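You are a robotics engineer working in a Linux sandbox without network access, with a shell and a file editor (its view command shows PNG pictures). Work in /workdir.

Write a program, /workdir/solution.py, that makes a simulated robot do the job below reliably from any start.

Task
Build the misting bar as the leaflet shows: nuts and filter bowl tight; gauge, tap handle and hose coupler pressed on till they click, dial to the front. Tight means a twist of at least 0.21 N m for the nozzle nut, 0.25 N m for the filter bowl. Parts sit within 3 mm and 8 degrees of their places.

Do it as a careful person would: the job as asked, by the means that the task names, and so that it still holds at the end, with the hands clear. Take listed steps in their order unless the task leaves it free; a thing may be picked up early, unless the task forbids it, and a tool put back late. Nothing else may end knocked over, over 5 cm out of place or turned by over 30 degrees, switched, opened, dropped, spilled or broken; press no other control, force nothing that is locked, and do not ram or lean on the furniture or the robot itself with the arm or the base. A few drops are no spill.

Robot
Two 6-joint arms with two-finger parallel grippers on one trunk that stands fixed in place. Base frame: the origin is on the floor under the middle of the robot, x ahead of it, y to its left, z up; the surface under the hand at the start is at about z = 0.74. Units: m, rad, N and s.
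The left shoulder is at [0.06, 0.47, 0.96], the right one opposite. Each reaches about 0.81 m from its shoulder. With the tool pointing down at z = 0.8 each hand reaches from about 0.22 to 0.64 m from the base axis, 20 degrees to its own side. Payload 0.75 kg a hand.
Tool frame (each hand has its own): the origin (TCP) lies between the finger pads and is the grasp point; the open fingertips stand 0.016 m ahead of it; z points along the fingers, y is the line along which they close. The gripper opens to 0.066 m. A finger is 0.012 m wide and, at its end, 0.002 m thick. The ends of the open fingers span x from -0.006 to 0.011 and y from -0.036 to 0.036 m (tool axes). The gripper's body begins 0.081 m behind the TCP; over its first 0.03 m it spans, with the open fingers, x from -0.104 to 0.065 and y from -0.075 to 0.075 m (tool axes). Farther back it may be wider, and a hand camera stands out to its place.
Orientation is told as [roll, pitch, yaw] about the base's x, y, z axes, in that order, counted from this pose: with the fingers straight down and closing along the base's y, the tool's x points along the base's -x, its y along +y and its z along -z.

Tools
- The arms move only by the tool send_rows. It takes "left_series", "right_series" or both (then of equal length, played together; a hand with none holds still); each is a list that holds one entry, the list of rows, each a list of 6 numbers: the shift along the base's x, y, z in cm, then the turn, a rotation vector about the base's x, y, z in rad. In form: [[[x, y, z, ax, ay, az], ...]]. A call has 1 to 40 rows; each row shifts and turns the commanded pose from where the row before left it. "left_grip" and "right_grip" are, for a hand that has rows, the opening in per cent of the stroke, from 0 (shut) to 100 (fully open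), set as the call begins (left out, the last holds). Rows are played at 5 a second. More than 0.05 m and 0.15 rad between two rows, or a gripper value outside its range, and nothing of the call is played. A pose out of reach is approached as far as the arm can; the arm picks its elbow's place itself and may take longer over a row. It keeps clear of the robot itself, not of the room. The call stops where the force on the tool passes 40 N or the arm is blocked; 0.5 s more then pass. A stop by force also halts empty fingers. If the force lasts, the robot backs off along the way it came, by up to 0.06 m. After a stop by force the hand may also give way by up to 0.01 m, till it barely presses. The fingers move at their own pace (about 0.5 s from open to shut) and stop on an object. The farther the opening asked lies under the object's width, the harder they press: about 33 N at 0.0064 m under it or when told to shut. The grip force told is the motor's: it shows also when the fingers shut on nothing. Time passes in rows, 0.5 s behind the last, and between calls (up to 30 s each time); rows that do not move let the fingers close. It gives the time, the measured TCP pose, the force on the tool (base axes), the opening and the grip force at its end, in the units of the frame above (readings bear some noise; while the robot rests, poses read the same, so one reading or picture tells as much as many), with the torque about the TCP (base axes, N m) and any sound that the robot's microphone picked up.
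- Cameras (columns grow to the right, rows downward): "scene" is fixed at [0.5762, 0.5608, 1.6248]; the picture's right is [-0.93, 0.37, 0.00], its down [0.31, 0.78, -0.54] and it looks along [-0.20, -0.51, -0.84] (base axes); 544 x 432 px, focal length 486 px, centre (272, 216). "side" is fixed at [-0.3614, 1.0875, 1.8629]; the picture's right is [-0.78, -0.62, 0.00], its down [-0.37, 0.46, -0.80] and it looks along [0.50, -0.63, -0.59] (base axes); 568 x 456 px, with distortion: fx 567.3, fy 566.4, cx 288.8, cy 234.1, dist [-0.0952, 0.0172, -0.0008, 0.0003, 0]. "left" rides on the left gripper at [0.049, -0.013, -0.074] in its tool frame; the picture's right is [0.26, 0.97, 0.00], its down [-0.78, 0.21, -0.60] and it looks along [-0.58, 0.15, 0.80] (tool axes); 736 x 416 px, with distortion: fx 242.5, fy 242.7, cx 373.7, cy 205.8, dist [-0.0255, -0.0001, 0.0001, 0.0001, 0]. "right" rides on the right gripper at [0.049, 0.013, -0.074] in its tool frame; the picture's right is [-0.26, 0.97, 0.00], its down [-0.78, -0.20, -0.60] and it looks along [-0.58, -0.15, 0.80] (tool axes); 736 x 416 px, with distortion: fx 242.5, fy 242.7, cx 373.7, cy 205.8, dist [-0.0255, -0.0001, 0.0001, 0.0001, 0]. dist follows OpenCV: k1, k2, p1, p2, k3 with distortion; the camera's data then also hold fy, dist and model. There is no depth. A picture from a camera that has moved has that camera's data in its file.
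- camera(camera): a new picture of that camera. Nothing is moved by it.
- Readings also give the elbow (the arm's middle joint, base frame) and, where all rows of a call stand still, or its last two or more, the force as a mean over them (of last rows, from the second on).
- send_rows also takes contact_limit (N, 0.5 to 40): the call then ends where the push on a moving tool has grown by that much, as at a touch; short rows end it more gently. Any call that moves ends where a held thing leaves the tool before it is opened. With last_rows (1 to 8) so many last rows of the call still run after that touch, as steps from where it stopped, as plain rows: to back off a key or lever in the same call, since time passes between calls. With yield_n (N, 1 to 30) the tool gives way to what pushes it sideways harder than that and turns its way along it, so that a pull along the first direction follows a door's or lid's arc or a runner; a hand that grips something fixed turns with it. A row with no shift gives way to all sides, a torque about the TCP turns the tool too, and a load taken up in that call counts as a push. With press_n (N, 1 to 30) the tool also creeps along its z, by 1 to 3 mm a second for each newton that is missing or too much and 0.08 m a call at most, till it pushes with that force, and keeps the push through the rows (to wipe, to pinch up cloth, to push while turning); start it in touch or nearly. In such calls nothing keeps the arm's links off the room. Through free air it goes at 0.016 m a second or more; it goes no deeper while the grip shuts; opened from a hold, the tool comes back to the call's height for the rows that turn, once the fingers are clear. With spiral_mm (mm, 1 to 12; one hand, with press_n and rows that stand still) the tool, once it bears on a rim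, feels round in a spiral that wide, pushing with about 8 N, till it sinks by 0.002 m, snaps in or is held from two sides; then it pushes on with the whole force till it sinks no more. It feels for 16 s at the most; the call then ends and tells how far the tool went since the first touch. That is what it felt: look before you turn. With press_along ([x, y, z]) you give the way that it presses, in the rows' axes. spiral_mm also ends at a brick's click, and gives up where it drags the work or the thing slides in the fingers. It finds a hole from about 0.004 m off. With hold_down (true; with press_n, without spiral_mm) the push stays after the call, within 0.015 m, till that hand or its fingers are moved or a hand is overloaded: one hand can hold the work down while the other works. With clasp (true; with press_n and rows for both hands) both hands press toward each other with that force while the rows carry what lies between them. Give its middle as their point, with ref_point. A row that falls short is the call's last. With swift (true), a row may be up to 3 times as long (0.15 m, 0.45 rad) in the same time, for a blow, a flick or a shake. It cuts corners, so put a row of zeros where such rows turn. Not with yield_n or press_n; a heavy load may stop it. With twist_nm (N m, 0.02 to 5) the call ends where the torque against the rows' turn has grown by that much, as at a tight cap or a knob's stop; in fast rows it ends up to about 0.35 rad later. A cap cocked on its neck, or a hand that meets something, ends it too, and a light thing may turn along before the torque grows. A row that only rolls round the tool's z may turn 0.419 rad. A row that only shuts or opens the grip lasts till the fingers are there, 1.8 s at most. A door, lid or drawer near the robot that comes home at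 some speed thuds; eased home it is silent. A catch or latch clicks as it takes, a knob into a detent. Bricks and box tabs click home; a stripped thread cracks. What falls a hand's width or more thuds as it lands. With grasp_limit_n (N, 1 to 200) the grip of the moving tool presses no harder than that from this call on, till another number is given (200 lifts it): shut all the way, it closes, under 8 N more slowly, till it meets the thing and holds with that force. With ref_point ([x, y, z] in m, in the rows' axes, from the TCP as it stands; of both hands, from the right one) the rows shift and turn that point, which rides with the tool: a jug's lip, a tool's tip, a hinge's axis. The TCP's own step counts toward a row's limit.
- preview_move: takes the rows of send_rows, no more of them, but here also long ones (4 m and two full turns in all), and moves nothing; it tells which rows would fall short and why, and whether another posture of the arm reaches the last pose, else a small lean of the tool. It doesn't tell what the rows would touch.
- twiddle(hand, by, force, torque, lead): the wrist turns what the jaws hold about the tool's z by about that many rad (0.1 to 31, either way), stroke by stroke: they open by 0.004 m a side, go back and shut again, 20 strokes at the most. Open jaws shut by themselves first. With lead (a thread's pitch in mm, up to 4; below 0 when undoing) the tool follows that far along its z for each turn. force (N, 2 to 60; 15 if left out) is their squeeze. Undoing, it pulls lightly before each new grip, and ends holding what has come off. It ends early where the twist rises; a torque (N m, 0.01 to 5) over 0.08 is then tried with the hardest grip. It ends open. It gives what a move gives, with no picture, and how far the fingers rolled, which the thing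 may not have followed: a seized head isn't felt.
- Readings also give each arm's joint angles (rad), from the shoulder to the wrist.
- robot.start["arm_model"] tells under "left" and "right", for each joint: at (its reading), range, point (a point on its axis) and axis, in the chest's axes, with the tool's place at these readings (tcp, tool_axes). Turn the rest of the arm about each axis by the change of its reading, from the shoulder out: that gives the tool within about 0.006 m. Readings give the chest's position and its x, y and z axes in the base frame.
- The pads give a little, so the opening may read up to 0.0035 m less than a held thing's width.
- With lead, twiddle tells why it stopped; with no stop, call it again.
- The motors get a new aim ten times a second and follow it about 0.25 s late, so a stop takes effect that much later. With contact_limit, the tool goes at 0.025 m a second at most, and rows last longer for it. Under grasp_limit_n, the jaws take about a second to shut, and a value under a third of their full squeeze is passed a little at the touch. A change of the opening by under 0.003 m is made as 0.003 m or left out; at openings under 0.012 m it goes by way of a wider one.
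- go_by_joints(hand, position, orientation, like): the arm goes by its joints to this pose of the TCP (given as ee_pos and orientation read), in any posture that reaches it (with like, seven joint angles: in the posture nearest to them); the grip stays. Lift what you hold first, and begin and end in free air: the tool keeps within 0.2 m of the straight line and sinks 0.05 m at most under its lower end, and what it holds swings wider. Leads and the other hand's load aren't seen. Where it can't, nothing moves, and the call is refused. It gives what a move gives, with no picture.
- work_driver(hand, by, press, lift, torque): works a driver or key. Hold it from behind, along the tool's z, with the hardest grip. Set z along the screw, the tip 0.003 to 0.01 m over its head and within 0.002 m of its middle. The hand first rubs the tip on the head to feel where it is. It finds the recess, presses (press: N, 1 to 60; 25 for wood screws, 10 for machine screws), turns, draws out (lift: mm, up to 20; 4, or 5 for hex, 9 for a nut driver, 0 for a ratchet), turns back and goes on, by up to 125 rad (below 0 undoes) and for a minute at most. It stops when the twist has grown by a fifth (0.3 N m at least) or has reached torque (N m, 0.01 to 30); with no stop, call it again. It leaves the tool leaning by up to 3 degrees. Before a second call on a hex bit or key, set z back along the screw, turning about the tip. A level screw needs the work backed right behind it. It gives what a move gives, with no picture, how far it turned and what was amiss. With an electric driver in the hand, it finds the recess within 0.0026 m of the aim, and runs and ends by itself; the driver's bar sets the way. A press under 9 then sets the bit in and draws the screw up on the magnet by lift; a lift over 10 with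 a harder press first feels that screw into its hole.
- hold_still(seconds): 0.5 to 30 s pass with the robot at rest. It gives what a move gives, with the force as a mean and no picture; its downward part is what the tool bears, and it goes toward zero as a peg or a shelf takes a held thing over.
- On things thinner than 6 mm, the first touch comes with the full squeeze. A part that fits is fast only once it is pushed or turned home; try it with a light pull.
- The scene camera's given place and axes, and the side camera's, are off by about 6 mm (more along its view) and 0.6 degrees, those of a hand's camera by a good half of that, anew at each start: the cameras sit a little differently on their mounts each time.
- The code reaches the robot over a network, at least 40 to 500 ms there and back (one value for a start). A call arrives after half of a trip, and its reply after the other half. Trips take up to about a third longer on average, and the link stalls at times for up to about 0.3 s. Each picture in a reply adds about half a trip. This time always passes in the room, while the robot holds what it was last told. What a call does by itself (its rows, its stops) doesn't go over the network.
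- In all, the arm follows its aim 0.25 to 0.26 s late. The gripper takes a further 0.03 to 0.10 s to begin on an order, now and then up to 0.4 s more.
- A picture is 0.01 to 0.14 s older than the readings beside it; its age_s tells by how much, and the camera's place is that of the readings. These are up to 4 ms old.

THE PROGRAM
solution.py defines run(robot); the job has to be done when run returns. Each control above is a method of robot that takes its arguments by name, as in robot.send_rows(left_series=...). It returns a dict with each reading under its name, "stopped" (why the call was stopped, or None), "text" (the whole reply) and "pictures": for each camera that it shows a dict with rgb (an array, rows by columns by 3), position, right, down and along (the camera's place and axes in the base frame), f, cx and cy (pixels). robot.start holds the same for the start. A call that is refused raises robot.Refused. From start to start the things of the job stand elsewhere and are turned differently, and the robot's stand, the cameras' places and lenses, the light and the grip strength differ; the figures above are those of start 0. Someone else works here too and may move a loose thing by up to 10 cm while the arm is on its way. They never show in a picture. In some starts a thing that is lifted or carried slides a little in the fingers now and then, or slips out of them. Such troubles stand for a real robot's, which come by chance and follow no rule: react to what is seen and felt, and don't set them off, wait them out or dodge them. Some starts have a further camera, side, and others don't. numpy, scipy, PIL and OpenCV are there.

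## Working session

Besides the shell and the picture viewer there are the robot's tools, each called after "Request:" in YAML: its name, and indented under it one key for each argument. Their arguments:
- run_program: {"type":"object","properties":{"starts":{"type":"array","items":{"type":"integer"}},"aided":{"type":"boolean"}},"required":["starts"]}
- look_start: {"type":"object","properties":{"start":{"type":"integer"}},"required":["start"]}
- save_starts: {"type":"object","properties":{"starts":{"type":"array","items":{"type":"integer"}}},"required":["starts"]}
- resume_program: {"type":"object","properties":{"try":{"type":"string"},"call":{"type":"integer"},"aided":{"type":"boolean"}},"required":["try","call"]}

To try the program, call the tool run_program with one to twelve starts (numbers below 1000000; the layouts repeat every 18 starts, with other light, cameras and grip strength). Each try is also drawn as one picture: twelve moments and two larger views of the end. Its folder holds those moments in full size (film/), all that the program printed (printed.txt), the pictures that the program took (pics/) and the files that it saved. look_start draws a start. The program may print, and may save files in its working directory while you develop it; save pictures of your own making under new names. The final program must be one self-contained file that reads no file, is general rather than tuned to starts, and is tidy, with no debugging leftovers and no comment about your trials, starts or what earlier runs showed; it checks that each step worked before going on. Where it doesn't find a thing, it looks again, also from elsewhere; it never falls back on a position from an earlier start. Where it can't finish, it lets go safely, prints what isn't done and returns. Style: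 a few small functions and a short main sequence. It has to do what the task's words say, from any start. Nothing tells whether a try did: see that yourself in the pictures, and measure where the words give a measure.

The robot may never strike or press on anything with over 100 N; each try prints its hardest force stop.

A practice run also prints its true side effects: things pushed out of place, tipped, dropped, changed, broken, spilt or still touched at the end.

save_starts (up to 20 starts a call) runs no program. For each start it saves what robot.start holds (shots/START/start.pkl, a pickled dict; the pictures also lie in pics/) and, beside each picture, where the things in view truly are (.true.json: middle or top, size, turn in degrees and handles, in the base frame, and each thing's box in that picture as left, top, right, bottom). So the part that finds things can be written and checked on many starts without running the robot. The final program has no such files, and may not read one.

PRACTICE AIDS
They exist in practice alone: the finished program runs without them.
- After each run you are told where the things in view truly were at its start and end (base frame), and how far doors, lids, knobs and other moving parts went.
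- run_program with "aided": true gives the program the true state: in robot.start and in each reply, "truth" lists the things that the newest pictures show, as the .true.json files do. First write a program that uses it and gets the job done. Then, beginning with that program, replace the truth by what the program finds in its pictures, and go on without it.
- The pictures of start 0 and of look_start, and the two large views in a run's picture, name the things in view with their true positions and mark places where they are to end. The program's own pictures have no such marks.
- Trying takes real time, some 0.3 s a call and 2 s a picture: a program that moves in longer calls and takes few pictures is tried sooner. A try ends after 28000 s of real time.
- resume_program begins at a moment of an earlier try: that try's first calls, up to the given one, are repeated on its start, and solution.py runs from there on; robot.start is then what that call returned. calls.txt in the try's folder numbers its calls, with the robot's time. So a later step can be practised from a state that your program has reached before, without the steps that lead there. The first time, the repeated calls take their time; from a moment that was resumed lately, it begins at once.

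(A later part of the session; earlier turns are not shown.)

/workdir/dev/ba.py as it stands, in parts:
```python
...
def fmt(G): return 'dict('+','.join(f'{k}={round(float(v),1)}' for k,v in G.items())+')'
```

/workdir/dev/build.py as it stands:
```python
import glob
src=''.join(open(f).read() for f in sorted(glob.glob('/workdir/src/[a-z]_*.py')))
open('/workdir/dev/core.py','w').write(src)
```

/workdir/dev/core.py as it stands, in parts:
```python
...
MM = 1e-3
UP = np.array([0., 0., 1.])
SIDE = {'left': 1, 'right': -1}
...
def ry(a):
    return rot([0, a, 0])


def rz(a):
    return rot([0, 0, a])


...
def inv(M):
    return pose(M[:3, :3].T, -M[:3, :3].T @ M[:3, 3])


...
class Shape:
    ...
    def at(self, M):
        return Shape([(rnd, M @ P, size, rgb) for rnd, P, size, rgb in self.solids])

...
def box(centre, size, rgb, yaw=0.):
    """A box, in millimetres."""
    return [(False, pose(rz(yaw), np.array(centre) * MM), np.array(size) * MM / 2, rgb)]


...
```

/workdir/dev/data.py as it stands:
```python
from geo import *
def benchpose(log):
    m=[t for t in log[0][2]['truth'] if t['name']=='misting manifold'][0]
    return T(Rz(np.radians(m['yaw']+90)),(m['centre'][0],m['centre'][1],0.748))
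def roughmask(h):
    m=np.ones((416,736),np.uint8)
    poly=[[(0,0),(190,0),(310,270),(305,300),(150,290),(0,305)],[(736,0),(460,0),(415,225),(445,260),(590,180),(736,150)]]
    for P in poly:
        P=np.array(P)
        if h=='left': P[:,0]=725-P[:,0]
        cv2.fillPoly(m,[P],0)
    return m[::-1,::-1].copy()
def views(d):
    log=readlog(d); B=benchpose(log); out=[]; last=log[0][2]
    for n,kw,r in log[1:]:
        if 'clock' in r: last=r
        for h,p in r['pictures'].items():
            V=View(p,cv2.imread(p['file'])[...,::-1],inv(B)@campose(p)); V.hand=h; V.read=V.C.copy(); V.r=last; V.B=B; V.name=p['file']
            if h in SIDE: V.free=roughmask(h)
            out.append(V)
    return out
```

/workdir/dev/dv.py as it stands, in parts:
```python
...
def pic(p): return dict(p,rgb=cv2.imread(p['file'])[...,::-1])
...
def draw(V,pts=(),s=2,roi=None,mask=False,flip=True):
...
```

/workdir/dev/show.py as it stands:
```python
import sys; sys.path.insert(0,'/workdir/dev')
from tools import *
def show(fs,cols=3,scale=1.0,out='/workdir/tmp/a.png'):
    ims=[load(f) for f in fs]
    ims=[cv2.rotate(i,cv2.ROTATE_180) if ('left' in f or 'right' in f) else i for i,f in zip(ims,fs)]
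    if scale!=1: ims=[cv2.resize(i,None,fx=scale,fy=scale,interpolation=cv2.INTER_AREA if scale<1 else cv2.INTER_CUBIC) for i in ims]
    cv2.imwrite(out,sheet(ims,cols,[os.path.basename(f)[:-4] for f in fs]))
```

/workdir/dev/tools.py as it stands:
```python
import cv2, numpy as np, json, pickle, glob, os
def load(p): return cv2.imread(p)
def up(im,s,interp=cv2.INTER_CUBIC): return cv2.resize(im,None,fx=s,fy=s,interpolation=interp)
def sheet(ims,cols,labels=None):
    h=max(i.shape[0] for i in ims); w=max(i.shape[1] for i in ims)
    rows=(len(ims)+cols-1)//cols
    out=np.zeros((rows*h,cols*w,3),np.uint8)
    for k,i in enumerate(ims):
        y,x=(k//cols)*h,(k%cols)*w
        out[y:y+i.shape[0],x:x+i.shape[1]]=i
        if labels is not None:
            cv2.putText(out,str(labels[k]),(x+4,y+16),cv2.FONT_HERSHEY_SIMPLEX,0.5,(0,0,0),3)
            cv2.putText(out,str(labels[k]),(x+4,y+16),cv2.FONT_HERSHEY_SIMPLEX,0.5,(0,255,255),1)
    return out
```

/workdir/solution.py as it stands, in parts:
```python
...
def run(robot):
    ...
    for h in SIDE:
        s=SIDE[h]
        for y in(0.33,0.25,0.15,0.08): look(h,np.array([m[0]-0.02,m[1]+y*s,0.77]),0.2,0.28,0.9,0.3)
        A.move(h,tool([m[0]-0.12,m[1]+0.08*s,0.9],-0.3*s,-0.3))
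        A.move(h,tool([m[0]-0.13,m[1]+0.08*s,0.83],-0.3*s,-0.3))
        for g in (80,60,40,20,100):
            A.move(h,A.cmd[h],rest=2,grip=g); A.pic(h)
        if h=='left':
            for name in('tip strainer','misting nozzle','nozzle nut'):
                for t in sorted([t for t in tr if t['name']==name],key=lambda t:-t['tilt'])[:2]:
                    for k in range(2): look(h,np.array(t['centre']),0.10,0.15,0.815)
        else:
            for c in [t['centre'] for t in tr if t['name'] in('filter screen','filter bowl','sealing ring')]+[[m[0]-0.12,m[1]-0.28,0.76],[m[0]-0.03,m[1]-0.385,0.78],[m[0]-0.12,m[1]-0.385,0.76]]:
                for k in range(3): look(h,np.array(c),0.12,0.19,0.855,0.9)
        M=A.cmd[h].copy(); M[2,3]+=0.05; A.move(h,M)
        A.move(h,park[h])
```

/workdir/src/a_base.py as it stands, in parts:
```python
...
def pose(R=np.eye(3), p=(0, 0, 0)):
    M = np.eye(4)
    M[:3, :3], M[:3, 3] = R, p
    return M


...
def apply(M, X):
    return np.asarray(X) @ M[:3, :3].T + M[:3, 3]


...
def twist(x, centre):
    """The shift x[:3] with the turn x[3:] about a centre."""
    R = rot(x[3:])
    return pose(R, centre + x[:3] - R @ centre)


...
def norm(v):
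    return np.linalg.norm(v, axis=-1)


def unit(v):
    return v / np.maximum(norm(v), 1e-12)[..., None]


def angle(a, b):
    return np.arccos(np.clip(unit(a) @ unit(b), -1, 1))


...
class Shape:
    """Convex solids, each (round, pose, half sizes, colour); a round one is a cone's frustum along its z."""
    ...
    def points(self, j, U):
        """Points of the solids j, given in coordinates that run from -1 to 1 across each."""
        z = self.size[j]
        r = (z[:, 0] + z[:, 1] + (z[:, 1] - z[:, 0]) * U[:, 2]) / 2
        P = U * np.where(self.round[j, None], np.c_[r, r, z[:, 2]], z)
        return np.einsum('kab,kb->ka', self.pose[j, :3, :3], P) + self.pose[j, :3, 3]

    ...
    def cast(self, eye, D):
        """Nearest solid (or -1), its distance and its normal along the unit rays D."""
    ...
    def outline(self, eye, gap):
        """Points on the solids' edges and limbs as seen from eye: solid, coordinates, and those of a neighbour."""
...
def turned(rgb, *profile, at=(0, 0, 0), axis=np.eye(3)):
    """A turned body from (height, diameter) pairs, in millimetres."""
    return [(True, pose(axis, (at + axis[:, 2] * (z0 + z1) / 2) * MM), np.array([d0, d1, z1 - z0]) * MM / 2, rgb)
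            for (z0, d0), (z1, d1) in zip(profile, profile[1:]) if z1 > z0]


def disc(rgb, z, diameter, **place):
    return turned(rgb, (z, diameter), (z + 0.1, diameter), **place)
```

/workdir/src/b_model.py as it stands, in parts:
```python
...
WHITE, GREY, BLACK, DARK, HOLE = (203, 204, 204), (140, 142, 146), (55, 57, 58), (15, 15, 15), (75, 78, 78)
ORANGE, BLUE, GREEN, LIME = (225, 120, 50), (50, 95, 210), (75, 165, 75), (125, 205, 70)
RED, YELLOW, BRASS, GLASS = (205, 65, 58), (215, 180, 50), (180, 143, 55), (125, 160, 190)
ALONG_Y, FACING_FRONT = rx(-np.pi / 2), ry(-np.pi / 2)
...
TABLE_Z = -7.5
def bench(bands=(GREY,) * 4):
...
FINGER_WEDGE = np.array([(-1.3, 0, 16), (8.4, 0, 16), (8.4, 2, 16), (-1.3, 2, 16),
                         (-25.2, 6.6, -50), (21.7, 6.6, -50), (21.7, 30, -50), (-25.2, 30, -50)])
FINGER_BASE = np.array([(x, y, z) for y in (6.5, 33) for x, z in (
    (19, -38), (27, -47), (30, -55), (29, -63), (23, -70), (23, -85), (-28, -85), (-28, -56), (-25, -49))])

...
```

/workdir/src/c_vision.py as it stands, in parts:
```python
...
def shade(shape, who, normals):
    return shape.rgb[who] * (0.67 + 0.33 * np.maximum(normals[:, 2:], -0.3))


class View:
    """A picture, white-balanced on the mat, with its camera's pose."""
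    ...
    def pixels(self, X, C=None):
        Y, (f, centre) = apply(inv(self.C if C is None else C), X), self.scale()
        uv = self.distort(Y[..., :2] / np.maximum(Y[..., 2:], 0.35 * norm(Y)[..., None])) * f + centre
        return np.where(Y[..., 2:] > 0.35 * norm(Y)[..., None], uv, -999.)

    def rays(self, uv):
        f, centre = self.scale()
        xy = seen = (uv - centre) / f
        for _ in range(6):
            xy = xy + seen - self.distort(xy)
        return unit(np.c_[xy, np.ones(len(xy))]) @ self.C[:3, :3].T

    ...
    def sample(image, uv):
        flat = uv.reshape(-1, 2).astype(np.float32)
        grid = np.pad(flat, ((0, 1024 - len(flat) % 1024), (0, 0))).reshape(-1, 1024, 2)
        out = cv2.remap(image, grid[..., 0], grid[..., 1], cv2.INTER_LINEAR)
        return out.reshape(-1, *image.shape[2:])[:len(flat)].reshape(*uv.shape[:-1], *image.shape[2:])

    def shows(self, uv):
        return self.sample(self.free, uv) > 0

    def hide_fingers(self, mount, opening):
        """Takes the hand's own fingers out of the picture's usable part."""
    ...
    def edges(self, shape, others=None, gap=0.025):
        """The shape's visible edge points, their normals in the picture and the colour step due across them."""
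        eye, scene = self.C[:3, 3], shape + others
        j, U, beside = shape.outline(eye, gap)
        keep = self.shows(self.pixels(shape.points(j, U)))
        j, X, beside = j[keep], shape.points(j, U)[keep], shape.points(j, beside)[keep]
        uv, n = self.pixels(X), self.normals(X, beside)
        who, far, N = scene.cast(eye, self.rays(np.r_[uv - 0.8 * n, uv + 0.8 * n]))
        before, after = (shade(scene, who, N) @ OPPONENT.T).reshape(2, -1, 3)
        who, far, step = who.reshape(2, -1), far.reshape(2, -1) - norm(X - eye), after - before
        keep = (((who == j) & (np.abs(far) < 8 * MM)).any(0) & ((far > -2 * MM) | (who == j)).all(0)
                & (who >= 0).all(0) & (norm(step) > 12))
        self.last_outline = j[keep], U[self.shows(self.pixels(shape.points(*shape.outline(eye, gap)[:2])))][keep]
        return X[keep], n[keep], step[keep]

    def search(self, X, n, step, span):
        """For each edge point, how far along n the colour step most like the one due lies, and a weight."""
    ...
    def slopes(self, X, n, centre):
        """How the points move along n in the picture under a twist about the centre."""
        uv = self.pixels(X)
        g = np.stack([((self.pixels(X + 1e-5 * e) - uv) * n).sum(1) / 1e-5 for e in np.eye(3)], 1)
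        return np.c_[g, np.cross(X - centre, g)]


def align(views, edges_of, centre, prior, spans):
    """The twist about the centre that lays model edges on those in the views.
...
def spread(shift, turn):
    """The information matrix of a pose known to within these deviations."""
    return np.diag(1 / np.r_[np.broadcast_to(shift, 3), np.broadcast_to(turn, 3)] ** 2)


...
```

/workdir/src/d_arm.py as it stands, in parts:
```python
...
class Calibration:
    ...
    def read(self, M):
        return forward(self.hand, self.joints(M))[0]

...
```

View /workdir/tmp/a.png

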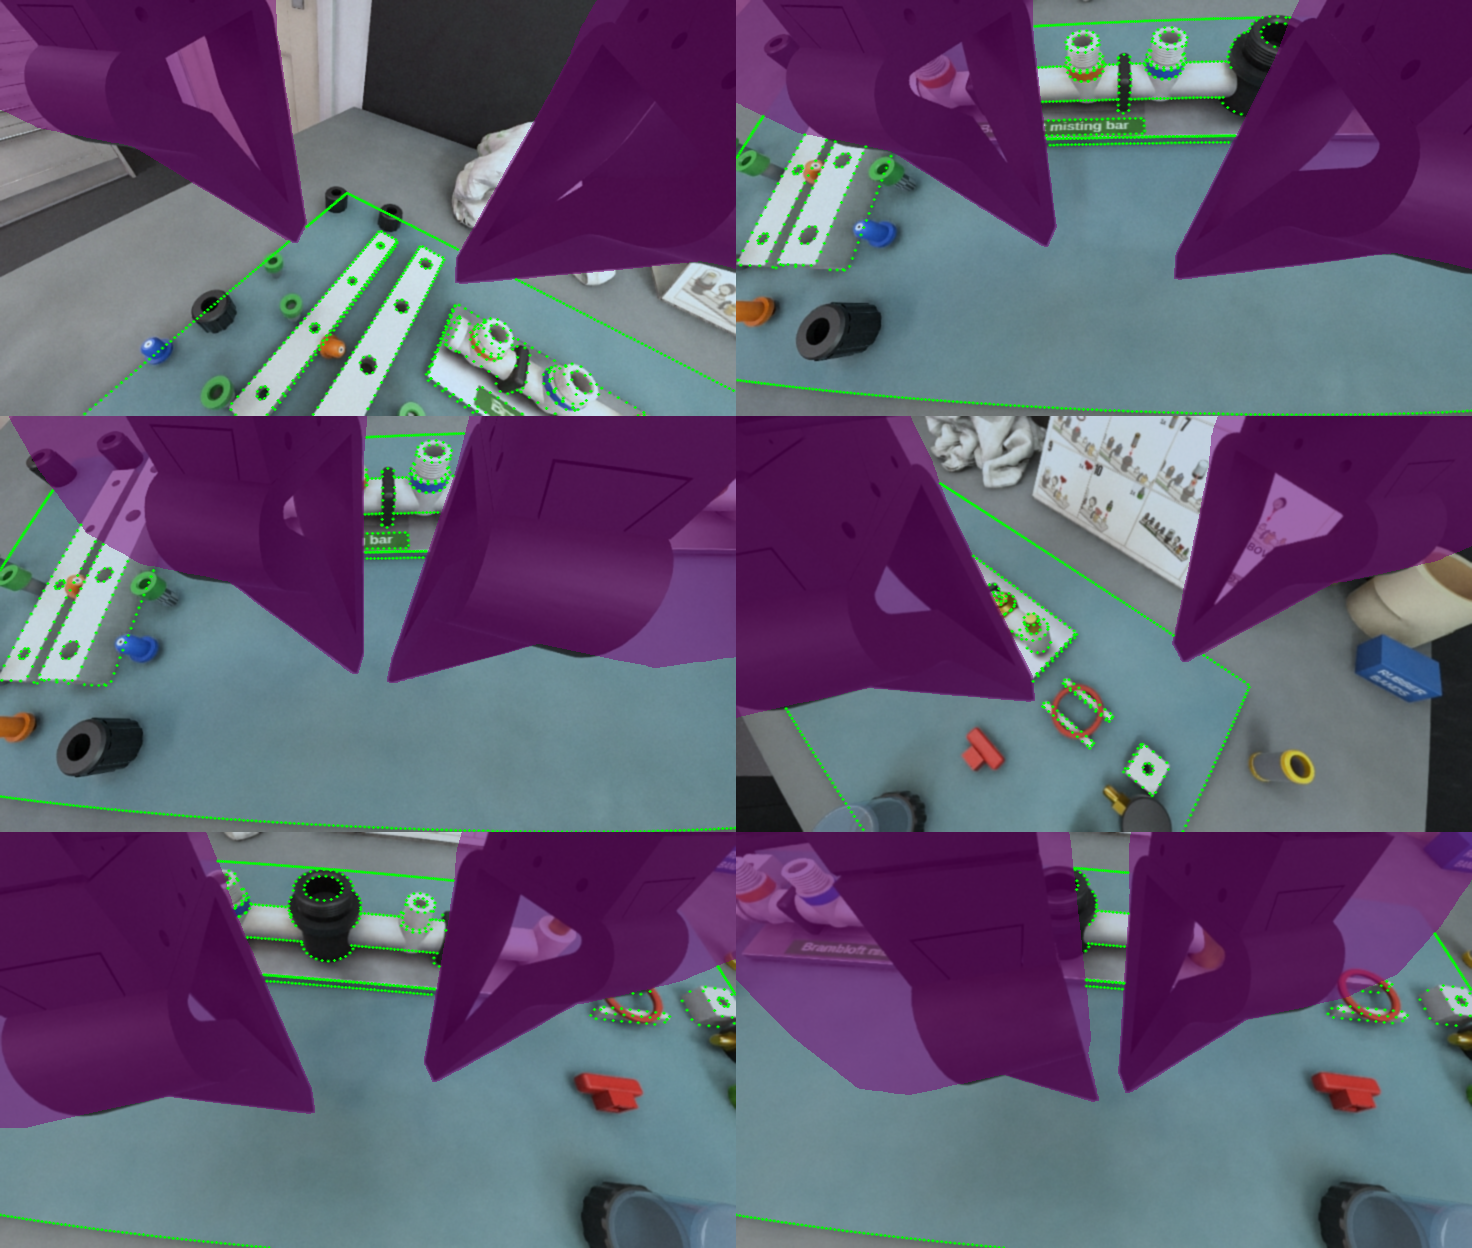

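```bash
cd /workdir/src; python - <<'E'
s=open('b_model.py').read()
s=s.replace("""for y in (6.5, 33) for x, z in (
    (19, -38), (27, -47), (30, -55), (29, -63), (23, -70), (23, -85), (-28, -85), (-28, -56), (-25, -49))])""","""for y in (6.5, 26.5) for x, z in (
    (19, -38), (28, -45), (31, -53), (29, -62), (23, -68), (23, -85), (-28, -85), (-28, -56), (-25, -49))])""")
s=s.replace("(-25.2, 6.6, -50), (21.7, 6.6, -50), (21.7, 30, -50), (-25.2, 30, -50)","(-25.2, 6.6, -50), (19.6, 5.6, -39.6), (19.6, 26.3, -39.6), (-21.5, 26.3, -39.6)")
open('b_model.py','w').write(s)
s=open('c_vision.py').read()
s=s.replace("""        j, X, beside = j[keep], shape.points(j, U)[keep], shape.points(j, beside)[keep]
""","""        j, U, X, beside = j[keep], U[keep], shape.points(j, U)[keep], shape.points(j, beside)[keep]
""").replace("        self.last_outline = j[keep], U[self.shows(self.pixels(shape.points(*shape.outline(eye, gap)[:2])))][keep]\n","        self.last_outline = j[keep], U[keep]  # DEV\n")
open('c_vision.py','w').write(s)
E
cat > /workdir/dev/pm.py <<'E'
from dv import *
def ringshape(di,do,h,n=20):
    r=(di+do)/4
    return sum((box((r*np.cos(a),r*np.sin(a),h/2),((do-di)/2,do*np.tan(np.pi/n)*0.98,h),RED,a) for a in np.arange(n)*2*np.pi/n),[])
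def dk(c,k=0.35): return tuple(k*np.array(c))
PM={
'strainer':(dict(d0=9,z1=2,d1=12,z2=20.5,d2=19,z3=28,h=9),lambda g:turned(GREY,(0,g.d0),(g.z1,g.d1),(g.z2,g.d1))+turned(GREEN,(g.z2,g.d2),(g.z3,g.d2))+disc(dk(GREEN),g.z3,g.h)),
'nozzle':(dict(d0=5,z1=1.5,d1=7.4,z2=7,d2=19,z3=10,d3=12,z4=21,d4=7,z5=25,h=4),lambda g,c=BLUE:turned(c,(0,g.d0),(g.z1,g.d1),(g.z2,g.d1),(g.z2,g.d2),(g.z3,g.d2),(g.z3,g.d3),(g.z4,g.d3),(g.z5,g.d4))+disc(WHITE,g.z5,g.h)),
'nut':(dict(d0=30,z1=22,d1=28.5,z2=24.5,d2=26,z3=26,h=14),lambda g:turned(BLACK,(0,g.d0),(g.z1,g.d0),(g.z1,g.d1),(g.z2,g.d1),(g.z3,g.d2))+disc(DARK,g.z3,g.h)),
'ring':(dict(di=43,do=53,h=4),lambda g:ringshape(g.di,g.do,g.h)),
'screen':(dict(d0=26,z1=5,d1=24,z2=49,z3=54,h=17),lambda g:turned(YELLOW,(0,g.d0),(g.z1,g.d0))+turned(GREY,(g.z1,g.d1),(g.z2,g.d1))+turned(YELLOW,(g.z2,g.d0),(g.z3,g.d0))+disc(dk(YELLOW),g.z3,g.h)+disc(dk(YELLOW),-0.1,g.h)),
'bowl':(dict(d0=52,z1=13,d1=47,z2=52,d2=42,z3=57),lambda g:turned(BLACK,(0,g.d0),(g.z1,g.d0))+turned(GLASS,(g.z1,g.d1),(g.z2,g.d1),(g.z3,g.d2))),
'gauge':(dict(d0=9,z1=13,d1=15,z2=22,zc=41,d2=40,t0=-10,t1=10,d3=34),lambda g:turned(BRASS,(0,g.d0),(g.z1,g.d0),(g.z1,g.d1),(g.z2,g.d1))+turned(BLACK,(g.t0,g.d2),(g.t1,g.d2),at=(0,0,g.zc),axis=FACING_FRONT)+disc(WHITE,g.t1,g.d3,at=(0,0,g.zc),axis=FACING_FRONT)),
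'handle':(dict(x0=14,y0=18,z1=14,x1=11,y1=48,z2=24),lambda g:box((0,0,g.z1/2),(g.x0,g.y0,g.z1),RED)+box((0,0,(g.z1+g.z2)/2),(g.x1,g.y1,g.z2-g.z1),RED)),
'coupler':(dict(d0=28,z1=27,d1=27,z2=35,d2=23,d3=12,z3=54),lambda g:turned(LIME,(0,g.d0),(g.z1,g.d0))+turned(GREY,(g.z1,g.d1),(g.z2,g.d2),(g.z2,g.d3),(g.z3,g.d3))),
}
def make(name,G=None,*a): return Shape(PM[name][1](type('g',(),G or PM[name][0]),*a))
E
cat > /workdir/src/e_find.py <<'E'


# ---------------------------------------------------------------- finding parts

def misfit(seen, due, darkest=0.6):
    """From 0 to 1, how unlike the colour due a colour is, whatever the light on it."""
    k = np.clip((seen * due).sum(-1) / ((due * due).sum(-1) + 1), darkest, 1.35)[..., None]
    return 1 - np.exp(-(norm(seen - k * due) / (11 + 0.11 * norm(k * due))) ** 2)


class Patch:
    """The pixels of a view round a point, to compare with a shape drawn there."""

    def __init__(self, view, centre, radius, scene):
        self.eye = view.C[:3, 3]
        across = unit(np.cross(centre - self.eye, view.C[:3, 0]))
        a, b = np.mgrid[-1:1:36j, -1:1:36j].reshape(2, -1, 1) * radius
        X = centre + a * across + b * unit(np.cross(centre - self.eye, across))
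        X = X[view.shows(view.pixels(X)) & (norm(X - centre) < radius)]
        self.rays, self.seen = unit(X - self.eye), view.sample(view.rgb, view.pixels(X))
        who, self.far, N = scene.cast(self.eye, self.rays)
        self.plain = np.where(who >= 0, misfit(self.seen, shade(scene, who, N), 0.5), 0.8)

    def compare(self, shape):
        """How much better the shape explains the pixels, how many it explains, and how many it covers."""
        who, far, N = shape.cast(self.eye, self.rays)
        front = far < self.far
        wrong = misfit(self.seen[front], shade(shape, who[front], N[front]))
        return np.array([(self.plain[front] - wrong).sum(), (1 - wrong).sum(), front.sum()])


def blobs(view, kind):
    """Rays to the middles of the patches of a kind's colour."""
    mask = (misfit(view.rgb, np.array(kind.colour, np.float32), 0.4) < 0.5) & (view.free > 0)
    mask = cv2.morphologyEx(mask.astype(np.uint8), cv2.MORPH_OPEN, np.ones((3, 3), np.uint8))
    _, _, stats, middles = cv2.connectedComponentsWithStats(cv2.dilate(mask, np.ones((3, 3), np.uint8)))
    return view.rays(middles[1:][stats[1:, 4] > 40])


def refine(kind, M, views, scene, prior, spans=(6, 4, 3, 3, 2)):
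    """The part's pose fitted to its edges in the views, and the share of them that was met."""
    motion, _, share, _ = align(views, lambda v, m: v.edges(kind.shape.at(m @ M), scene, 0.012),
                                apply(M, kind.middle), prior, spans)
    return motion @ M, share


def nearby(scene, point, reach=0.07):
    """The solids that may show round a point."""
    return Shape([s for s, near in zip(scene.solids, norm(scene.pose[:, :3, 3] - point) < scene.radius + reach) if near])


def recognise(kind, eye, ray, views, scene):
    """The pose in which a part, whose coloured piece lies on the ray, best explains the views: (gain, match, pose)."""
    guesses = []
    for R, height in kind.rests:
        for level in 0, TABLE_Z * MM:
            point = eye + ray * (height + level - eye[2]) / ray[2]
            if on_mat(point) == (level == 0):
                guesses.append(pose(R, point - R @ kind.key))
    if not guesses:
        return 0, 0, None
    centre = np.mean([apply(M, kind.key) for M in guesses], 0)
    scene = nearby(scene, centre)
    views = sorted((v for v in views if v.shows(v.pixels(centre))), key=lambda v: norm(v.C[:3, 3] - centre))[:4]
    patches = [Patch(v, centre, kind.extent + 6 * MM, scene) for v in views]

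    def judged(M):
        gain, good, covered = sum(patch.compare(kind.shape.at(M)) for patch in patches) + np.zeros(3)
        return gain / max(len(patches), 1), good / (covered + 5), M

    ranked = sorted(map(judged, guesses), key=lambda entry: -entry[0])
    if ranked[0][1] < 0.3:
        return ranked[0]
    fits = [judged(refine(kind, M, views, scene, spread(4 * MM, 0.25))[0]) for _, _, M in ranked[:4]]
    return max(fits + ranked[:1], key=lambda entry: entry[0])


def on_mat(point):
    return -0.22 < point[0] < 0.12 and abs(point[1]) < 0.44


def detect(kind, views, scene, wanted=lambda point: True):
    """Poses of the parts of a kind that the views show on the table, the clearest first."""
    found, tried = [], []
    for view in views:
        eye = view.C[:3, 3]
        for ray in blobs(view, kind):
            point = eye + ray * (kind.rests[0][1] - eye[2]) / min(ray[2], -0.01)
            lines = [norm(np.cross(other - eye, ray)) for other in tried]
            if (ray[2] < -0.3 and -0.27 < point[0] < 0.2 and abs(point[1]) < 0.62 and wanted(point)
                    and min(lines, default=1) > 7 * MM):
                gain, match, M = recognise(kind, eye, ray, views, scene)
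                if match > 0.55 and gain > kind.least_gain:
                    found.append((gain, match, M))
                    tried.append(apply(M, kind.key))
    kept = []
    for gain, match, M in sorted(found, key=lambda entry: -entry[0]):
        if all(norm(apply(M, kind.middle) - apply(other[2], kind.middle)) > 15 * MM for other in kept):
            kept.append((gain, match, M))
    return kept
E
cat > /workdir/tmp/p1.py <<'E'
import sys; sys.path.insert(0,'/workdir/dev')
from pm import *
S=bench((ORANGE,BLUE,ORANGE,BLUE))
def loadviews(run,h,D=pickle.load(open('/workdir/tmp/k1.pkl','rb'))):
    mount,res,B,truth=D[run,h]; Vs=[]
    for p,r,C,ok in res:
        V=View(pic(p),C); V.hide_fingers(mount,r[h+'_grip_width']); V.ok=ok; Vs.append(V)
    return Vs,B,truth
class K:
    def __init__(s,name,shape,colour,key,tilts,roll=None):
        s.name=name; s.shape=shape; s.colour=colour; s.key=np.array(key)*MM
        j,U,_=shape.outline(np.array([.3,.3,.3]),0.01); j2,U2,_=shape.outline(np.array([-.3,-.3,-.3]),0.01); P=np.r_[shape.points(j,U),shape.points(j2,U2)]
        s.middle=np.array([0,0,P[:,2].max()/2]); s.extent=norm(P-s.key).max(); s.least_gain=10
        s.rests=[]
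        for t in tilts:
            for a in np.arange(0,360,20) if (t%180 or roll) else [0]:
                R=rz(np.radians(a))@ry(np.radians(t)); s.rests.append((R,(R@s.key)[2]-(P@R.T)[:,2].min()))
def kinds(G={}):
  m=lambda n,*a:make(n,G.get(n),*a)
  return {'left':[K('strainer',m('strainer'),GREEN,(0,0,25),(0,48,80)),K('nozzle',m('nozzle',BLUE),BLUE,(0,0,13),(0,43,103)),K('nozzle',m('nozzle',ORANGE),ORANGE,(0,0,13),(0,43,103)),K('nut',m('nut'),BLACK,(0,0,13),(0,90))],
  'right':[K('ring',m('ring'),RED,(0,0,2),(0,)),K('screen',m('screen'),YELLOW,(0,0,52),(0,90)),K('bowl',m('bowl'),BLACK,(0,0,7),(0,)),K('gauge',m('gauge'),BRASS,(0,0,14),(0,90,-90),1),K('handle',m('handle'),RED,(0,0,15),(0,90),1),K('coupler',m('coupler'),LIME,(0,0,14),(0,90))]}
if __name__=='__main__':
  KS=kinds(); ims=[]; out=[]
  KS['right'][0].rests=[(np.eye(3),0.0115)]
  for run in('006_start2','006_start9','006_start11','006_start12'):
    for h in SIDE:
        Vs,B,truth=loadviews(run,h); Vs=Vs[:4]+Vs[8:]
        for k in KS[h]:
            t=time.time(); F=detect(k,Vs[:4]+Vs[5::4],S,lambda p:p[1]*SIDE[h]>0.2) if 0 else None
            F=detect(k,Vs,S,lambda p:p[1]*SIDE[h]>0.2)
            s=''
            for g,m,M in F:
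                c=apply(M,k.middle); tr=min(truth,key=lambda t:norm(apply(inv(B),t['centre'])-c)); e=(c-apply(inv(B),tr['centre']))*1e3
                s+=' [%d %.2f t%d'%(g,m,np.degrees(angle(M[:3,2],UP)))+(' /%d e%s]'%(tr['tilt'],e.round(1)) if norm(e)<15 else ' at%s]'%(c*1e3).round())
                out.append((run,h,k.name,k.colour,M,g,m))
            print(run[4:],k.name,'%.0fs'%(time.time()-t),s)
  pickle.dump(out,open('tmp/p1.pkl','wb'))
E
cd /workdir; time python tmp/p1.py
```

```text
Traceback (most recent call last):
  File "/workdir/tmp/p1.py", line 30, in <module>
    F=detect(k,Vs,S,lambda p:p[1]*SIDE[h]>0.2)
  File "/workdir/dev/core.py", line 631, in detect
    gain, match, M = recognise(kind, eye, ray, views, scene)
                     ~~~~~~~~~^^^^^^^^^^^^^^^^^^^^^^^^^^^^^^
  File "/workdir/dev/core.py", line 603, in recognise
    views = sorted((v for v in views if v.shows(v.pixels(centre))), key=lambda v: norm(v.C[:3, 3] - centre))[:4]
            ~~~~~~^^^^^^^^^^^^^^^^^^^^^^^^^^^^^^^^^^^^^^^^^^^^^^^^^^^^^^^^^^^^^^^^^^^^^^^^^^^^^^^^^^^^^^^^^^
  File "/workdir/dev/core.py", line 603, in <genexpr>
    views = sorted((v for v in views if v.shows(v.pixels(centre))), key=lambda v: norm(v.C[:3, 3] - centre))[:4]
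                                        ~~~~~~~^^^^^^^^^^^^^^^^^^
  File "/workdir/dev/core.py", line 338, in shows
    return self.sample(self.free, uv) > 0
           ~~~~~~~~~~~^^^^^^^^^^^^^^^
  File "/workdir/dev/core.py", line 335, in sample
    return out.reshape(-1, *image.shape[2:])[:len(flat)].reshape(*uv.shape[:-1], *image.shape[2:])
           ~~~~~~~~~~~~~~~~~~~~~~~~~~~~~~~~~~~~~~~~~~~~~~~~~~~~~^^^^^^^^^^^^^^^^^^^^^^^^^^^^^^^^^^
TypeError: reshape() takes exactly 1 argument (0 given)

real	0m0.608s
user	0m0.726s
sys	0m0.084s
```

```bash
cd /workdir; sed -i 's/\.reshape(\*uv.shape\[:-1\], \*image.shape\[2:\])/.reshape(uv.shape[:-1] + image.shape[2:])/' src/c_vision.py; time python tmp/p1.py
```

```text
start2 strainer 2s  [62 0.74 t0 /0 e[0.4 0.1 0.3]] [56 0.65 t0 /0 e[-0.2 -0.  -0.2]] [50 0.69 t48 /50 e[ 1.1 -0.5  0.2]] [49 0.64 t0 /0 e[ 0.  -0.4 -0.1]]
start2 nozzle 1s  [180 0.75 t98 /103 e[ 0.1 -0.4  0.9]] [138 0.76 t32 /0 e[-1.2  0.6  1. ]]
start2 nozzle 0s  [119 0.65 t37 /0 e[1.6 0.1 0.1]] [101 0.69 t107 /0 e[ 0.1 -1.2 -1.6]]
start2 nut 12s  [308 0.86 t0 /0 e[0.  0.2 0. ]] [253 0.85 t0 /0 e[-0.1  0.3  0. ]] [192 0.75 t0 /0 e[0.  0.2 0.3]] [63 0.56 t91 /0 e[1.9 8.7 4.5]]
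start2 ring 1s 
start2 screen 5s  [12 0.60 t0 /0 e[ 0.3  0.1 -0.2]]
start2 bowl 10s 
start2 gauge 4s  [67 0.88 t85 at[ -10. -350.   12.]]
start2 handle 4s 
start2 coupler 1s  [74 0.76 t90 at[-135. -376.   15.]]
start9 strainer 2s  [73 0.76 t0 /0 e[-0.   0.3  0.1]] [59 0.69 t1 /0 e[ 0.1  0.5 -0.1]] [49 0.63 t23 /0 e[3.6 3.7 0.4]] [48 0.66 t0 /0 e[ 0.1 -0.2 -0. ]]
start9 nozzle 1s  [153 0.74 t2 /0 e[-0.2  0.1 -0. ]] [114 0.59 t28 /0 e[ 1.4  0.9 -0.7]]
start9 nozzle 1s  [182 0.74 t1 /0 e[ 0.2 -0.3  0. ]] [179 0.77 t43 /43 e[ 0.6  0.9 -0.6]]
start9 nut 14s  [326 0.90 t1 /0 e[0.2 0.  0.7]] [291 0.90 t0 /0 e[-0.5 -0.1  0.8]] [230 0.86 t1 /0 e[-0.3  0.3  0.6]] [61 0.62 t96 /0 e[ 1.4 -4.9  1. ]]
start9 ring 1s  [119 0.56 t2 /0 e[ 0.3 -0.1 -0.1]]
start9 screen 6s  [29 0.59 t0 /0 e[ 0.5  0.6 -0.7]]
start9 bowl 13s 
start9 gauge 4s  [71 0.86 t88 at[ -67. -395.   13.]]
start9 handle 3s  [122 0.56 t101 at[-118. -254.    7.]]
start9 coupler 3s 
start11 strainer 2s  [63 0.77 t0 /0 e[ 0.4 -0.   0.2]] [56 0.69 t0 /0 e[0.2 0.3 0.1]] [51 0.70 t45 /51 e[-0.6  0.5 -1. ]] [48 0.74 t0 /0 e[-0.3 -0.1  0.1]]
start11 nozzle 1s  [168 0.76 t2 /0 e[-0.4  0.  -0.3]] [147 0.75 t42 /43 e[ 0.4  0.5 -0.6]]
start11 nozzle 2s  [178 0.77 t98 /103 e[-0.3  0.6  1.1]] [145 0.64 t32 /0 e[-0.9 -0.9 -1.9]]
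start11 nut 21s  [290 0.89 t1 /0 e[0.2 0.1 0.6]] [263 0.89 t2 /0 e[0.3 0.1 0.4]] [231 0.82 t1 /0 e[ 0.5 -0.3  0.8]] [174 0.73 t86 /0 e[ 3.2  1.8 -1.6]]
start11 ring 2s 
start11 screen 5s  [13 0.80 t93 /90 e[ 0.9 -0.9 -2.4]]
start11 bowl 20s 
start11 gauge 13s  [75 0.84 t17 at[ -30. -383.   37.]]
start11 handle 7s 
start11 coupler 4s 
start12 strainer 3s  [58 0.72 t1 /0 e[ 0.8 -0.6 -0.2]] [43 0.59 t0 /0 e[-0.2 -0.1  0.2]] [39 0.60 t5 /0 e[ 0.5  1.3 -0.7]] [30 0.60 t1 /0 e[ 0.4 -0.6 -0.3]]
start12 nozzle 1s  [156 0.68 t28 /0 e[-1.6 -0.1  0.2]] [101 0.57 t41 /0 e[ 1.  -1.1  0.4]]
start12 nozzle 1s  [183 0.74 t102 /103 e[ 0.2 -0.5  0.9]]
start12 nut 15s  [270 0.86 t1 /0 e[ 0.4 -0.   0.7]] [237 0.90 t2 /0 e[0.3 0.5 0.8]] [87 0.78 t90 /0 e[ 2.5 12.1  1.8]] [69 0.68 t84 /0 e[-1.4 -4.8 -1.5]]
start12 ring 1s  [138 0.61 t0 /0 e[ 0.   0.1 -0.8]]
start12 screen 9s  [37 0.65 t1 /0 e[0.5 0.2 0.3]]
start12 bowl 23s 
start12 gauge 8s  [62 0.83 t4 at[ -29. -386.   38.]]
start12 handle 5s  [131 0.67 t100 at[-107. -328.    7.]]
start12 coupler 2s  [75 0.76 t90 at[-102. -381.   15.]]
real	3m52.764s
user	3m43.245s
sys	0m0.719s
```

```bash
cd /workdir; cat > tmp/p2.py <<'E'
import sys; sys.path.insert(0,'/workdir/tmp')
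from p1 import *
from ba import fmt
F=pickle.load(open('tmp/p1.pkl','rb')); cache={}
def LV(run,h):
    if (run,h) not in cache: 
        Vs,B,t=loadviews(run,h); cache[run,h]=([V for V in Vs[:4]+Vs[8:] if V.ok],B,t)
    return cache[run,h]
names={'strainer':'tip strainer','nozzle':'misting nozzle','nut':'nozzle nut','ring':'sealing ring','screen':'filter screen','bowl':'filter bowl'}
HT={'strainer':28,'nozzle':25,'nut':26,'ring':4,'screen':54,'bowl':57}
def instances(name):
    out=[]
    for run in('006_start2','006_start9','006_start11','006_start12'):
        h='left' if name in('strainer','nozzle','nut') else 'right'; Vs,B,truth=LV(run,h)
        mine=[f for f in F if f[0]==run and f[2]==name]
        if name in names:
            for t in truth:
                if t['name']!=names[name]: continue
                c=apply(inv(B),t['centre']); near=[f for f in mine if norm(apply(f[4],[0,0,HT[name]/2e3])-c)<0.015]
                col=near[0][3] if near else None
                if name=='nozzle' and col is None: continue
                if t['tilt']<2: out.append([run,h,pose(p=c-[0,0,HT[name]/2e3]),col,0])
                elif near: out.append([run,h,near[0][4],col,1])
        else: out+=[[run,h,f[4],None,1] for f in mine]
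    return out
def ba(name,G,inst,fixed=()):
    G=dict(G); free=[k for k in G if k not in fixed]; n=len(free)
    for span in(5,4,3,3,2,2):
        HH=np.eye(n)/2**2; bb=np.zeros(n); keep=[]; rr=[]
        for I in inst:
            run,h,M,col,tilted=I; a=(col,) if name=='nozzle' else ()
            sh=make(name,G,*a).at(M); sd=[make(name,{**G,k:G[k]+0.05},*a).at(M) for k in free]; c=M[:3,3]
            A=spread(0.003,0.1 if tilted else 0.01); Bm=np.zeros((6,n)); av=np.zeros(6); sc=nearby(S,c)
            for V in LV(run,h)[0]:
                if not V.shows(V.pixels(c)) or norm(V.C[:3,3]-c)>0.24: continue
                X,nn,step=V.edges(sh,sc,0.008); j,U=V.last_outline
                if len(X)<8: continue
                d,w=V.search(X,nn,step,span); J=V.slopes(X,nn,c); Jg=np.stack([((s.points(j,U)-X)*J[:,:3]).sum(1)/0.05 for s in sd],1)
                s_=span/3.5; k=w/(1+(d/s_)**2)**2/s_**2
                A+=J.T@(J*k[:,None]); Bm+=J.T@(Jg*k[:,None]); av+=J.T@(k*d); HH+=Jg.T@(Jg*k[:,None]); bb+=Jg.T@(k*d); rr.append(np.where(w>0,np.abs(d),9))
            Ai=np.linalg.inv(A); HH-=Bm.T@Ai@Bm; bb-=Bm.T@Ai@av; keep.append((I,Ai,Bm,av,c))
        x=np.linalg.solve(HH,bb)
        for k,v in zip(free,x): G[k]+=v
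        for I,Ai,Bm,av,c in keep: I[2]=twist(Ai@(av-Bm@x),c)@I[2]
    r=np.concatenate(rr); print(name,len(inst),'inl',(r<1).mean().round(2),'med',np.median(r[r<2]).round(2),fmt(G)); return G
def colours(name,G,inst):
    acc={}
    for run,h,M,col,_ in inst:
        sh=make(name,G,*((col,) if name=='nozzle' else ())).at(M); c=apply(M,[0,0,.012])
        for V in LV(run,h)[0]:
            if not V.shows(V.pixels(c)) or norm(V.C[:3,3]-c)>0.2: continue
            P=Patch(V,c,0.03,nearby(S,c)); who,far,N=sh.cast(P.eye,P.rays); m=far<P.far
            for w,n,s in zip(who[m],N[m],P.seen[m]): acc.setdefault((tuple(sh.rgb[w].round().astype(int).tolist()),int(n[2]>0.7)+int(n[2]>-0.2)),[]).append(s)
    for k in sorted(acc):
        a=np.array(acc[k])
        if len(a)>30: print('   ',k,len(a),np.median(a,0).round(),np.percentile(a.mean(1),[10,90]).round())
def show(name,G,inst,n=4):
    ims=[]
    for run,h,M,col,_ in sorted(inst,key=lambda I:-I[4])[:n]*n:
        sh=make(name,G,*((col,) if name=='nozzle' else ())).at(M); c=sh.pose[:,:3,3].mean(0)
        W=sorted([V for V in LV(run,h)[0] if V.shows(V.pixels(c)+np.array([[0,0],[25,0],[-25,0],[0,25],[0,-25]])).all()],key=lambda V:norm(V.C[:3,3]-c))
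        V=W[min(len(ims)//min(n,len(inst)),len(W)-1)]; r=max(sh.radius.max(),0.018)*1.5*243/norm(V.C[:3,3]-c)*(1+(name=='ring'))
        ims.append(cv2.resize(draw(V,[V.edges(sh,S,0.012)[0]],190/r,(*V.pixels(c),r)),(370,370)))
        if len(ims)==n: break
    return ims
if __name__=='__main__':
    try: R=pickle.load(open('tmp/p2.pkl','rb'))
    except Exception: R={}
    ims=[]
    for name in sys.argv[1:]:
        inst=instances(name); G=ba(name,PM[name][0],inst); colours(name,G,inst); R[name]=(G,inst); ims+=show(name,G,inst)
    pickle.dump(R,open('tmp/p2.pkl','wb')); cv2.imwrite('tmp/a.png',sheet(ims,4))
E
time python tmp/p2.py strainer nozzle nut screen
```

```text
strainer 16 inl 0.75 med 0.2 dict(d0=9.7,z1=1.6,d1=11.9,z2=19.7,d2=18.9,z3=28.6,h=9.2)
    ((26, 58, 26), 1) 139 [48. 71. 45.] [31. 93.]
    ((26, 58, 26), 2) 784 [26. 59. 27.] [21. 86.]
    ((75, 165, 75), 1) 1936 [ 50. 106.  61.] [ 51. 103.]
    ((75, 165, 75), 2) 2573 [ 81. 165.  91.] [ 90. 146.]
    ((140, 142, 146), 1) 1111 [63. 76. 78.] [56. 92.]
    ((140, 142, 146), 2) 78 [102. 107. 110.] [ 72. 125.]
nozzle 15 inl 0.66 med 0.28 dict(d0=5.6,z1=1.0,d1=7.7,z2=6.1,d2=18.9,z3=9.0,d3=12.9,z4=21.4,d4=8.9,z5=25.1,h=5.1)
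    ((50, 95, 210), 0) 38 [27. 44. 83.] [43. 61.]
    ((50, 95, 210), 1) 1435 [ 38.  71. 147.] [ 60. 113.]
    ((50, 95, 210), 2) 897 [ 55.  89. 169.] [ 74. 147.]
    ((203, 204, 204), 2) 188 [177. 186. 202.] [142. 219.]
    ((225, 120, 50), 0) 115 [88. 55. 33.] [42. 84.]
    ((225, 120, 50), 1) 1302 [155.  84.  31.] [ 68. 118.]
    ((225, 120, 50), 2) 1125 [181. 106.  50.] [ 81. 146.]
nut 16 inl 0.94 med 0.17 dict(d0=31.7,z1=18.0,d1=30.3,z2=23.0,d2=27.5,z3=24.7,h=14.2)
    ((15, 15, 15), 2) 1680 [7. 8. 8.] [ 3. 21.]
    ((55, 57, 58), 1) 5550 [30. 38. 40.] [25. 64.]
    ((55, 57, 58), 2) 4952 [57. 58. 59.] [43. 86.]
screen 4 inl 0.73 med 0.27 dict(d0=25.5,z1=5.6,d1=23.3,z2=47.1,z3=52.5,h=17.5)
    ((75, 63, 18), 2) 401 [44. 45. 27.] [ 6. 73.]
    ((140, 142, 146), 1) 719 [79. 92. 94.] [ 71. 107.]
    ((140, 142, 146), 2) 210 [116. 123. 124.] [ 82. 147.]
    ((215, 180, 50), 1) 222 [139. 128.  48.] [ 73. 138.]
    ((215, 180, 50), 2) 568 [195. 188.  58.] [106. 160.]
real	0m15.109s
user	0m11.575s
sys	0m0.701s
```

View /workdir/tmp/a.png

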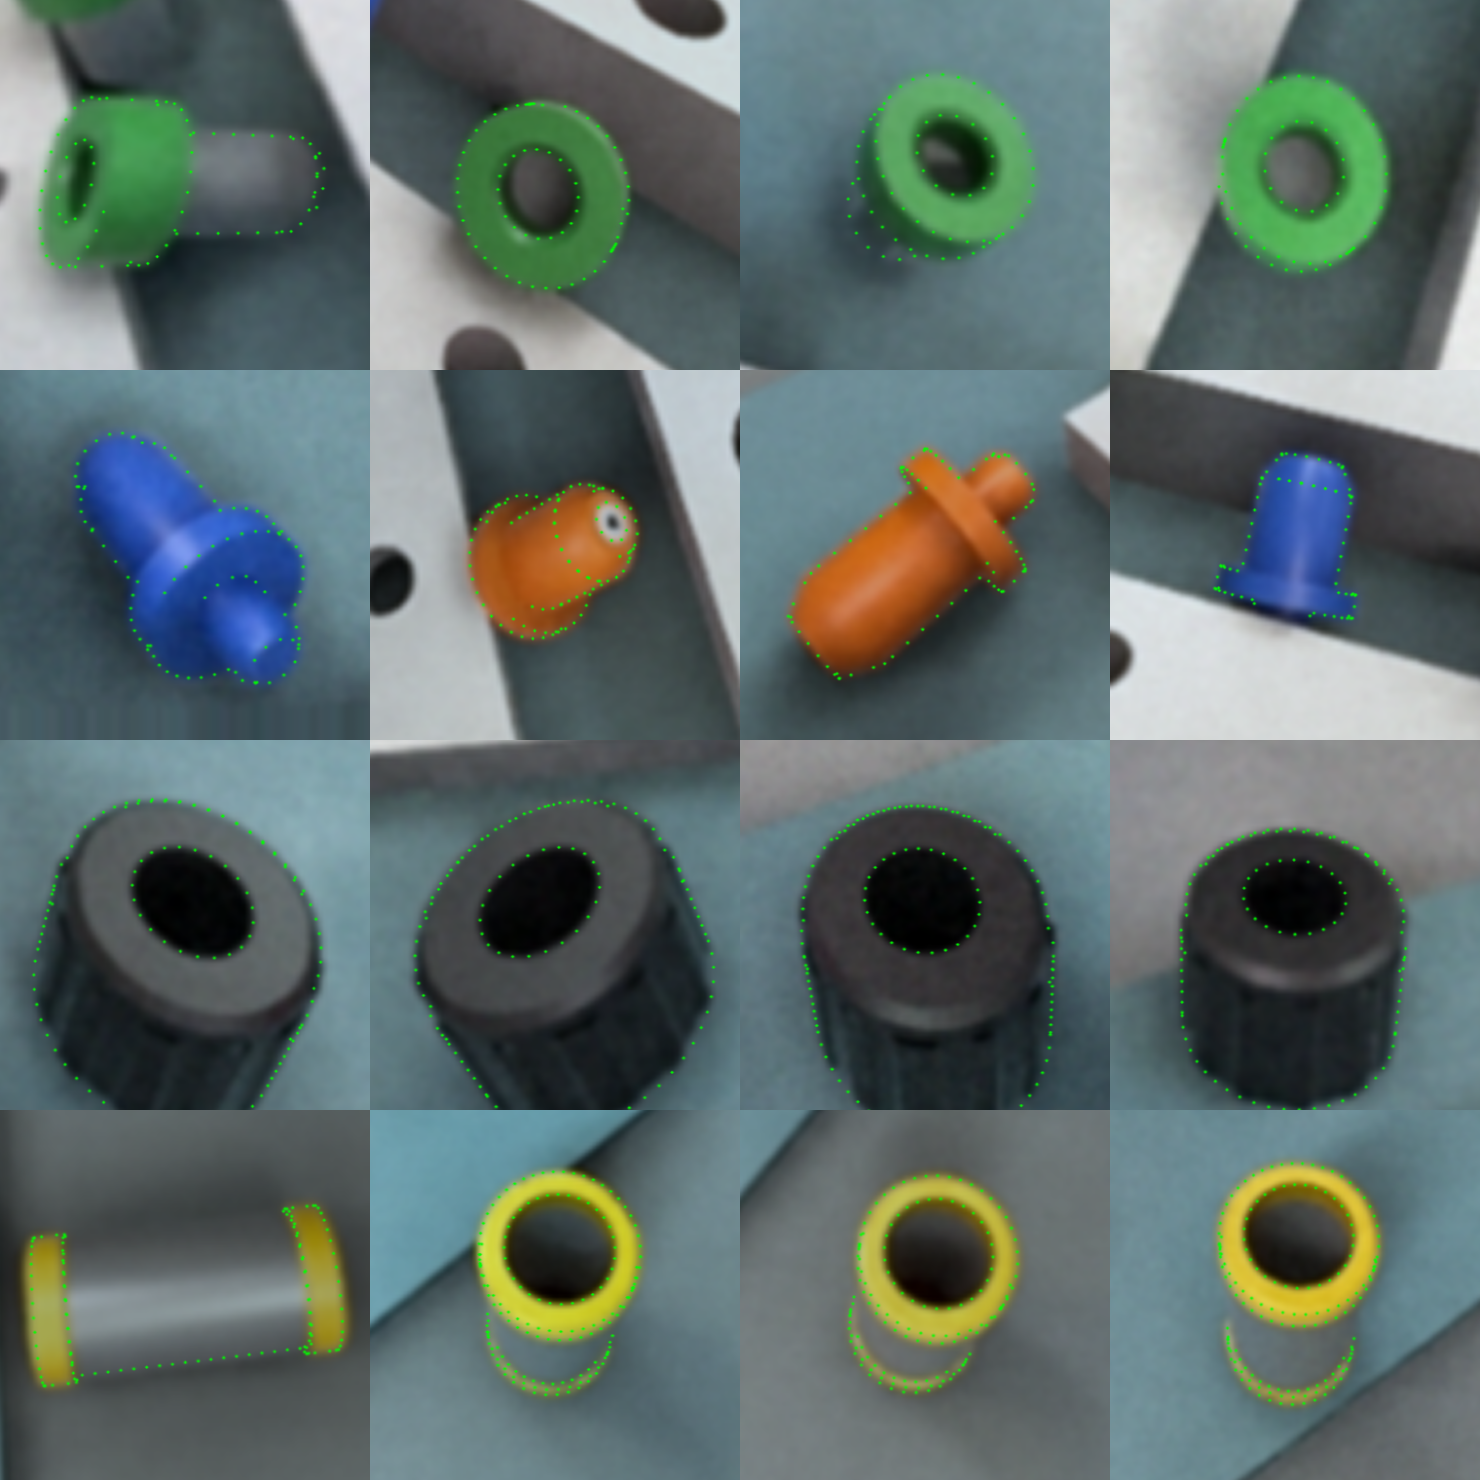

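```bash
cd /workdir; cat > tmp/s.py <<'E'
import sys; sys.path.insert(0,'/workdir/dev')
from show import *
ims=[]
for r in(9,11,12):
    fs=sorted(glob.glob(f'runs/006_start{r}/pics/*_right.png'))[10:]
    for k in(9,12,13,16): ims.append(up(cv2.rotate(load(fs[k]),cv2.ROTATE_180)[190:416,190:560],1.32))
cv2.imwrite('tmp/b.png',sheet(ims,3))
E
python tmp/s.py; time python tmp/p2.py ring bowl gauge handle coupler
```

```text
ring 4 inl 0.98 med 0.17 dict(di=41.2,do=52.9,h=0.4)
    ((205, 65, 58), 1) 56 [107.  60.  56.] [ 62. 102.]
    ((205, 65, 58), 2) 3678 [169.  72.  61.] [ 83. 113.]
bowl 4 inl 0.57 med 0.47 dict(d0=53.9,z1=11.4,d1=46.2,z2=51.6,d2=43.6,z3=54.4)
    ((55, 57, 58), 1) 520 [42. 55. 58.] [33. 76.]
    ((55, 57, 58), 2) 1757 [57. 63. 65.] [42. 80.]
    ((125, 160, 190), 1) 3750 [ 75.  96. 105.] [ 70. 109.]
    ((125, 160, 190), 2) 9606 [ 98. 118. 131.] [106. 133.]
gauge 4 inl 0.78 med 0.23 dict(d0=8.1,z1=12.5,d1=14.9,z2=22.0,zc=42.5,d2=41.4,t0=-9.9,t1=11.4,d3=38.1)
    ((55, 57, 58), 0) 40 [43. 50. 48.] [35. 74.]
    ((55, 57, 58), 1) 1600 [39. 42. 43.] [27. 61.]
    ((55, 57, 58), 2) 2698 [61. 65. 67.] [49. 79.]
    ((180, 143, 55), 1) 348 [89. 79. 37.] [ 44. 107.]
    ((180, 143, 55), 2) 493 [138. 116.  46.] [ 62. 173.]
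    ((203, 204, 204), 1) 558 [148. 153. 155.] [131. 215.]
handle 2 inl 0.85 med 0.22 dict(x0=13.7,y0=18.0,z1=11.3,x1=6.8,y1=43.3,z2=23.6)
    ((205, 65, 58), 1) 352 [100.  38.  37.] [43. 78.]
    ((205, 65, 58), 2) 2191 [195.  66.  62.] [ 89. 126.]
coupler 2 inl 0.51 med 0.19 dict(d0=28.5,z1=26.9,d1=28.2,z2=34.0,d2=23.4,d3=11.7,z3=53.0)
    ((125, 205, 70), 0) 31 [50. 92. 50.] [ 50. 103.]
    ((125, 205, 70), 1) 855 [ 80. 142.  44.] [ 63. 113.]
    ((125, 205, 70), 2) 1759 [106. 183.  62.] [ 94. 135.]
    ((140, 142, 146), 1) 418 [106. 115. 114.] [ 81. 140.]
    ((140, 142, 146), 2) 592 [144. 155. 153.] [122. 176.]
real	0m9.529s
user	0m8.256s
sys	0m0.420s
```

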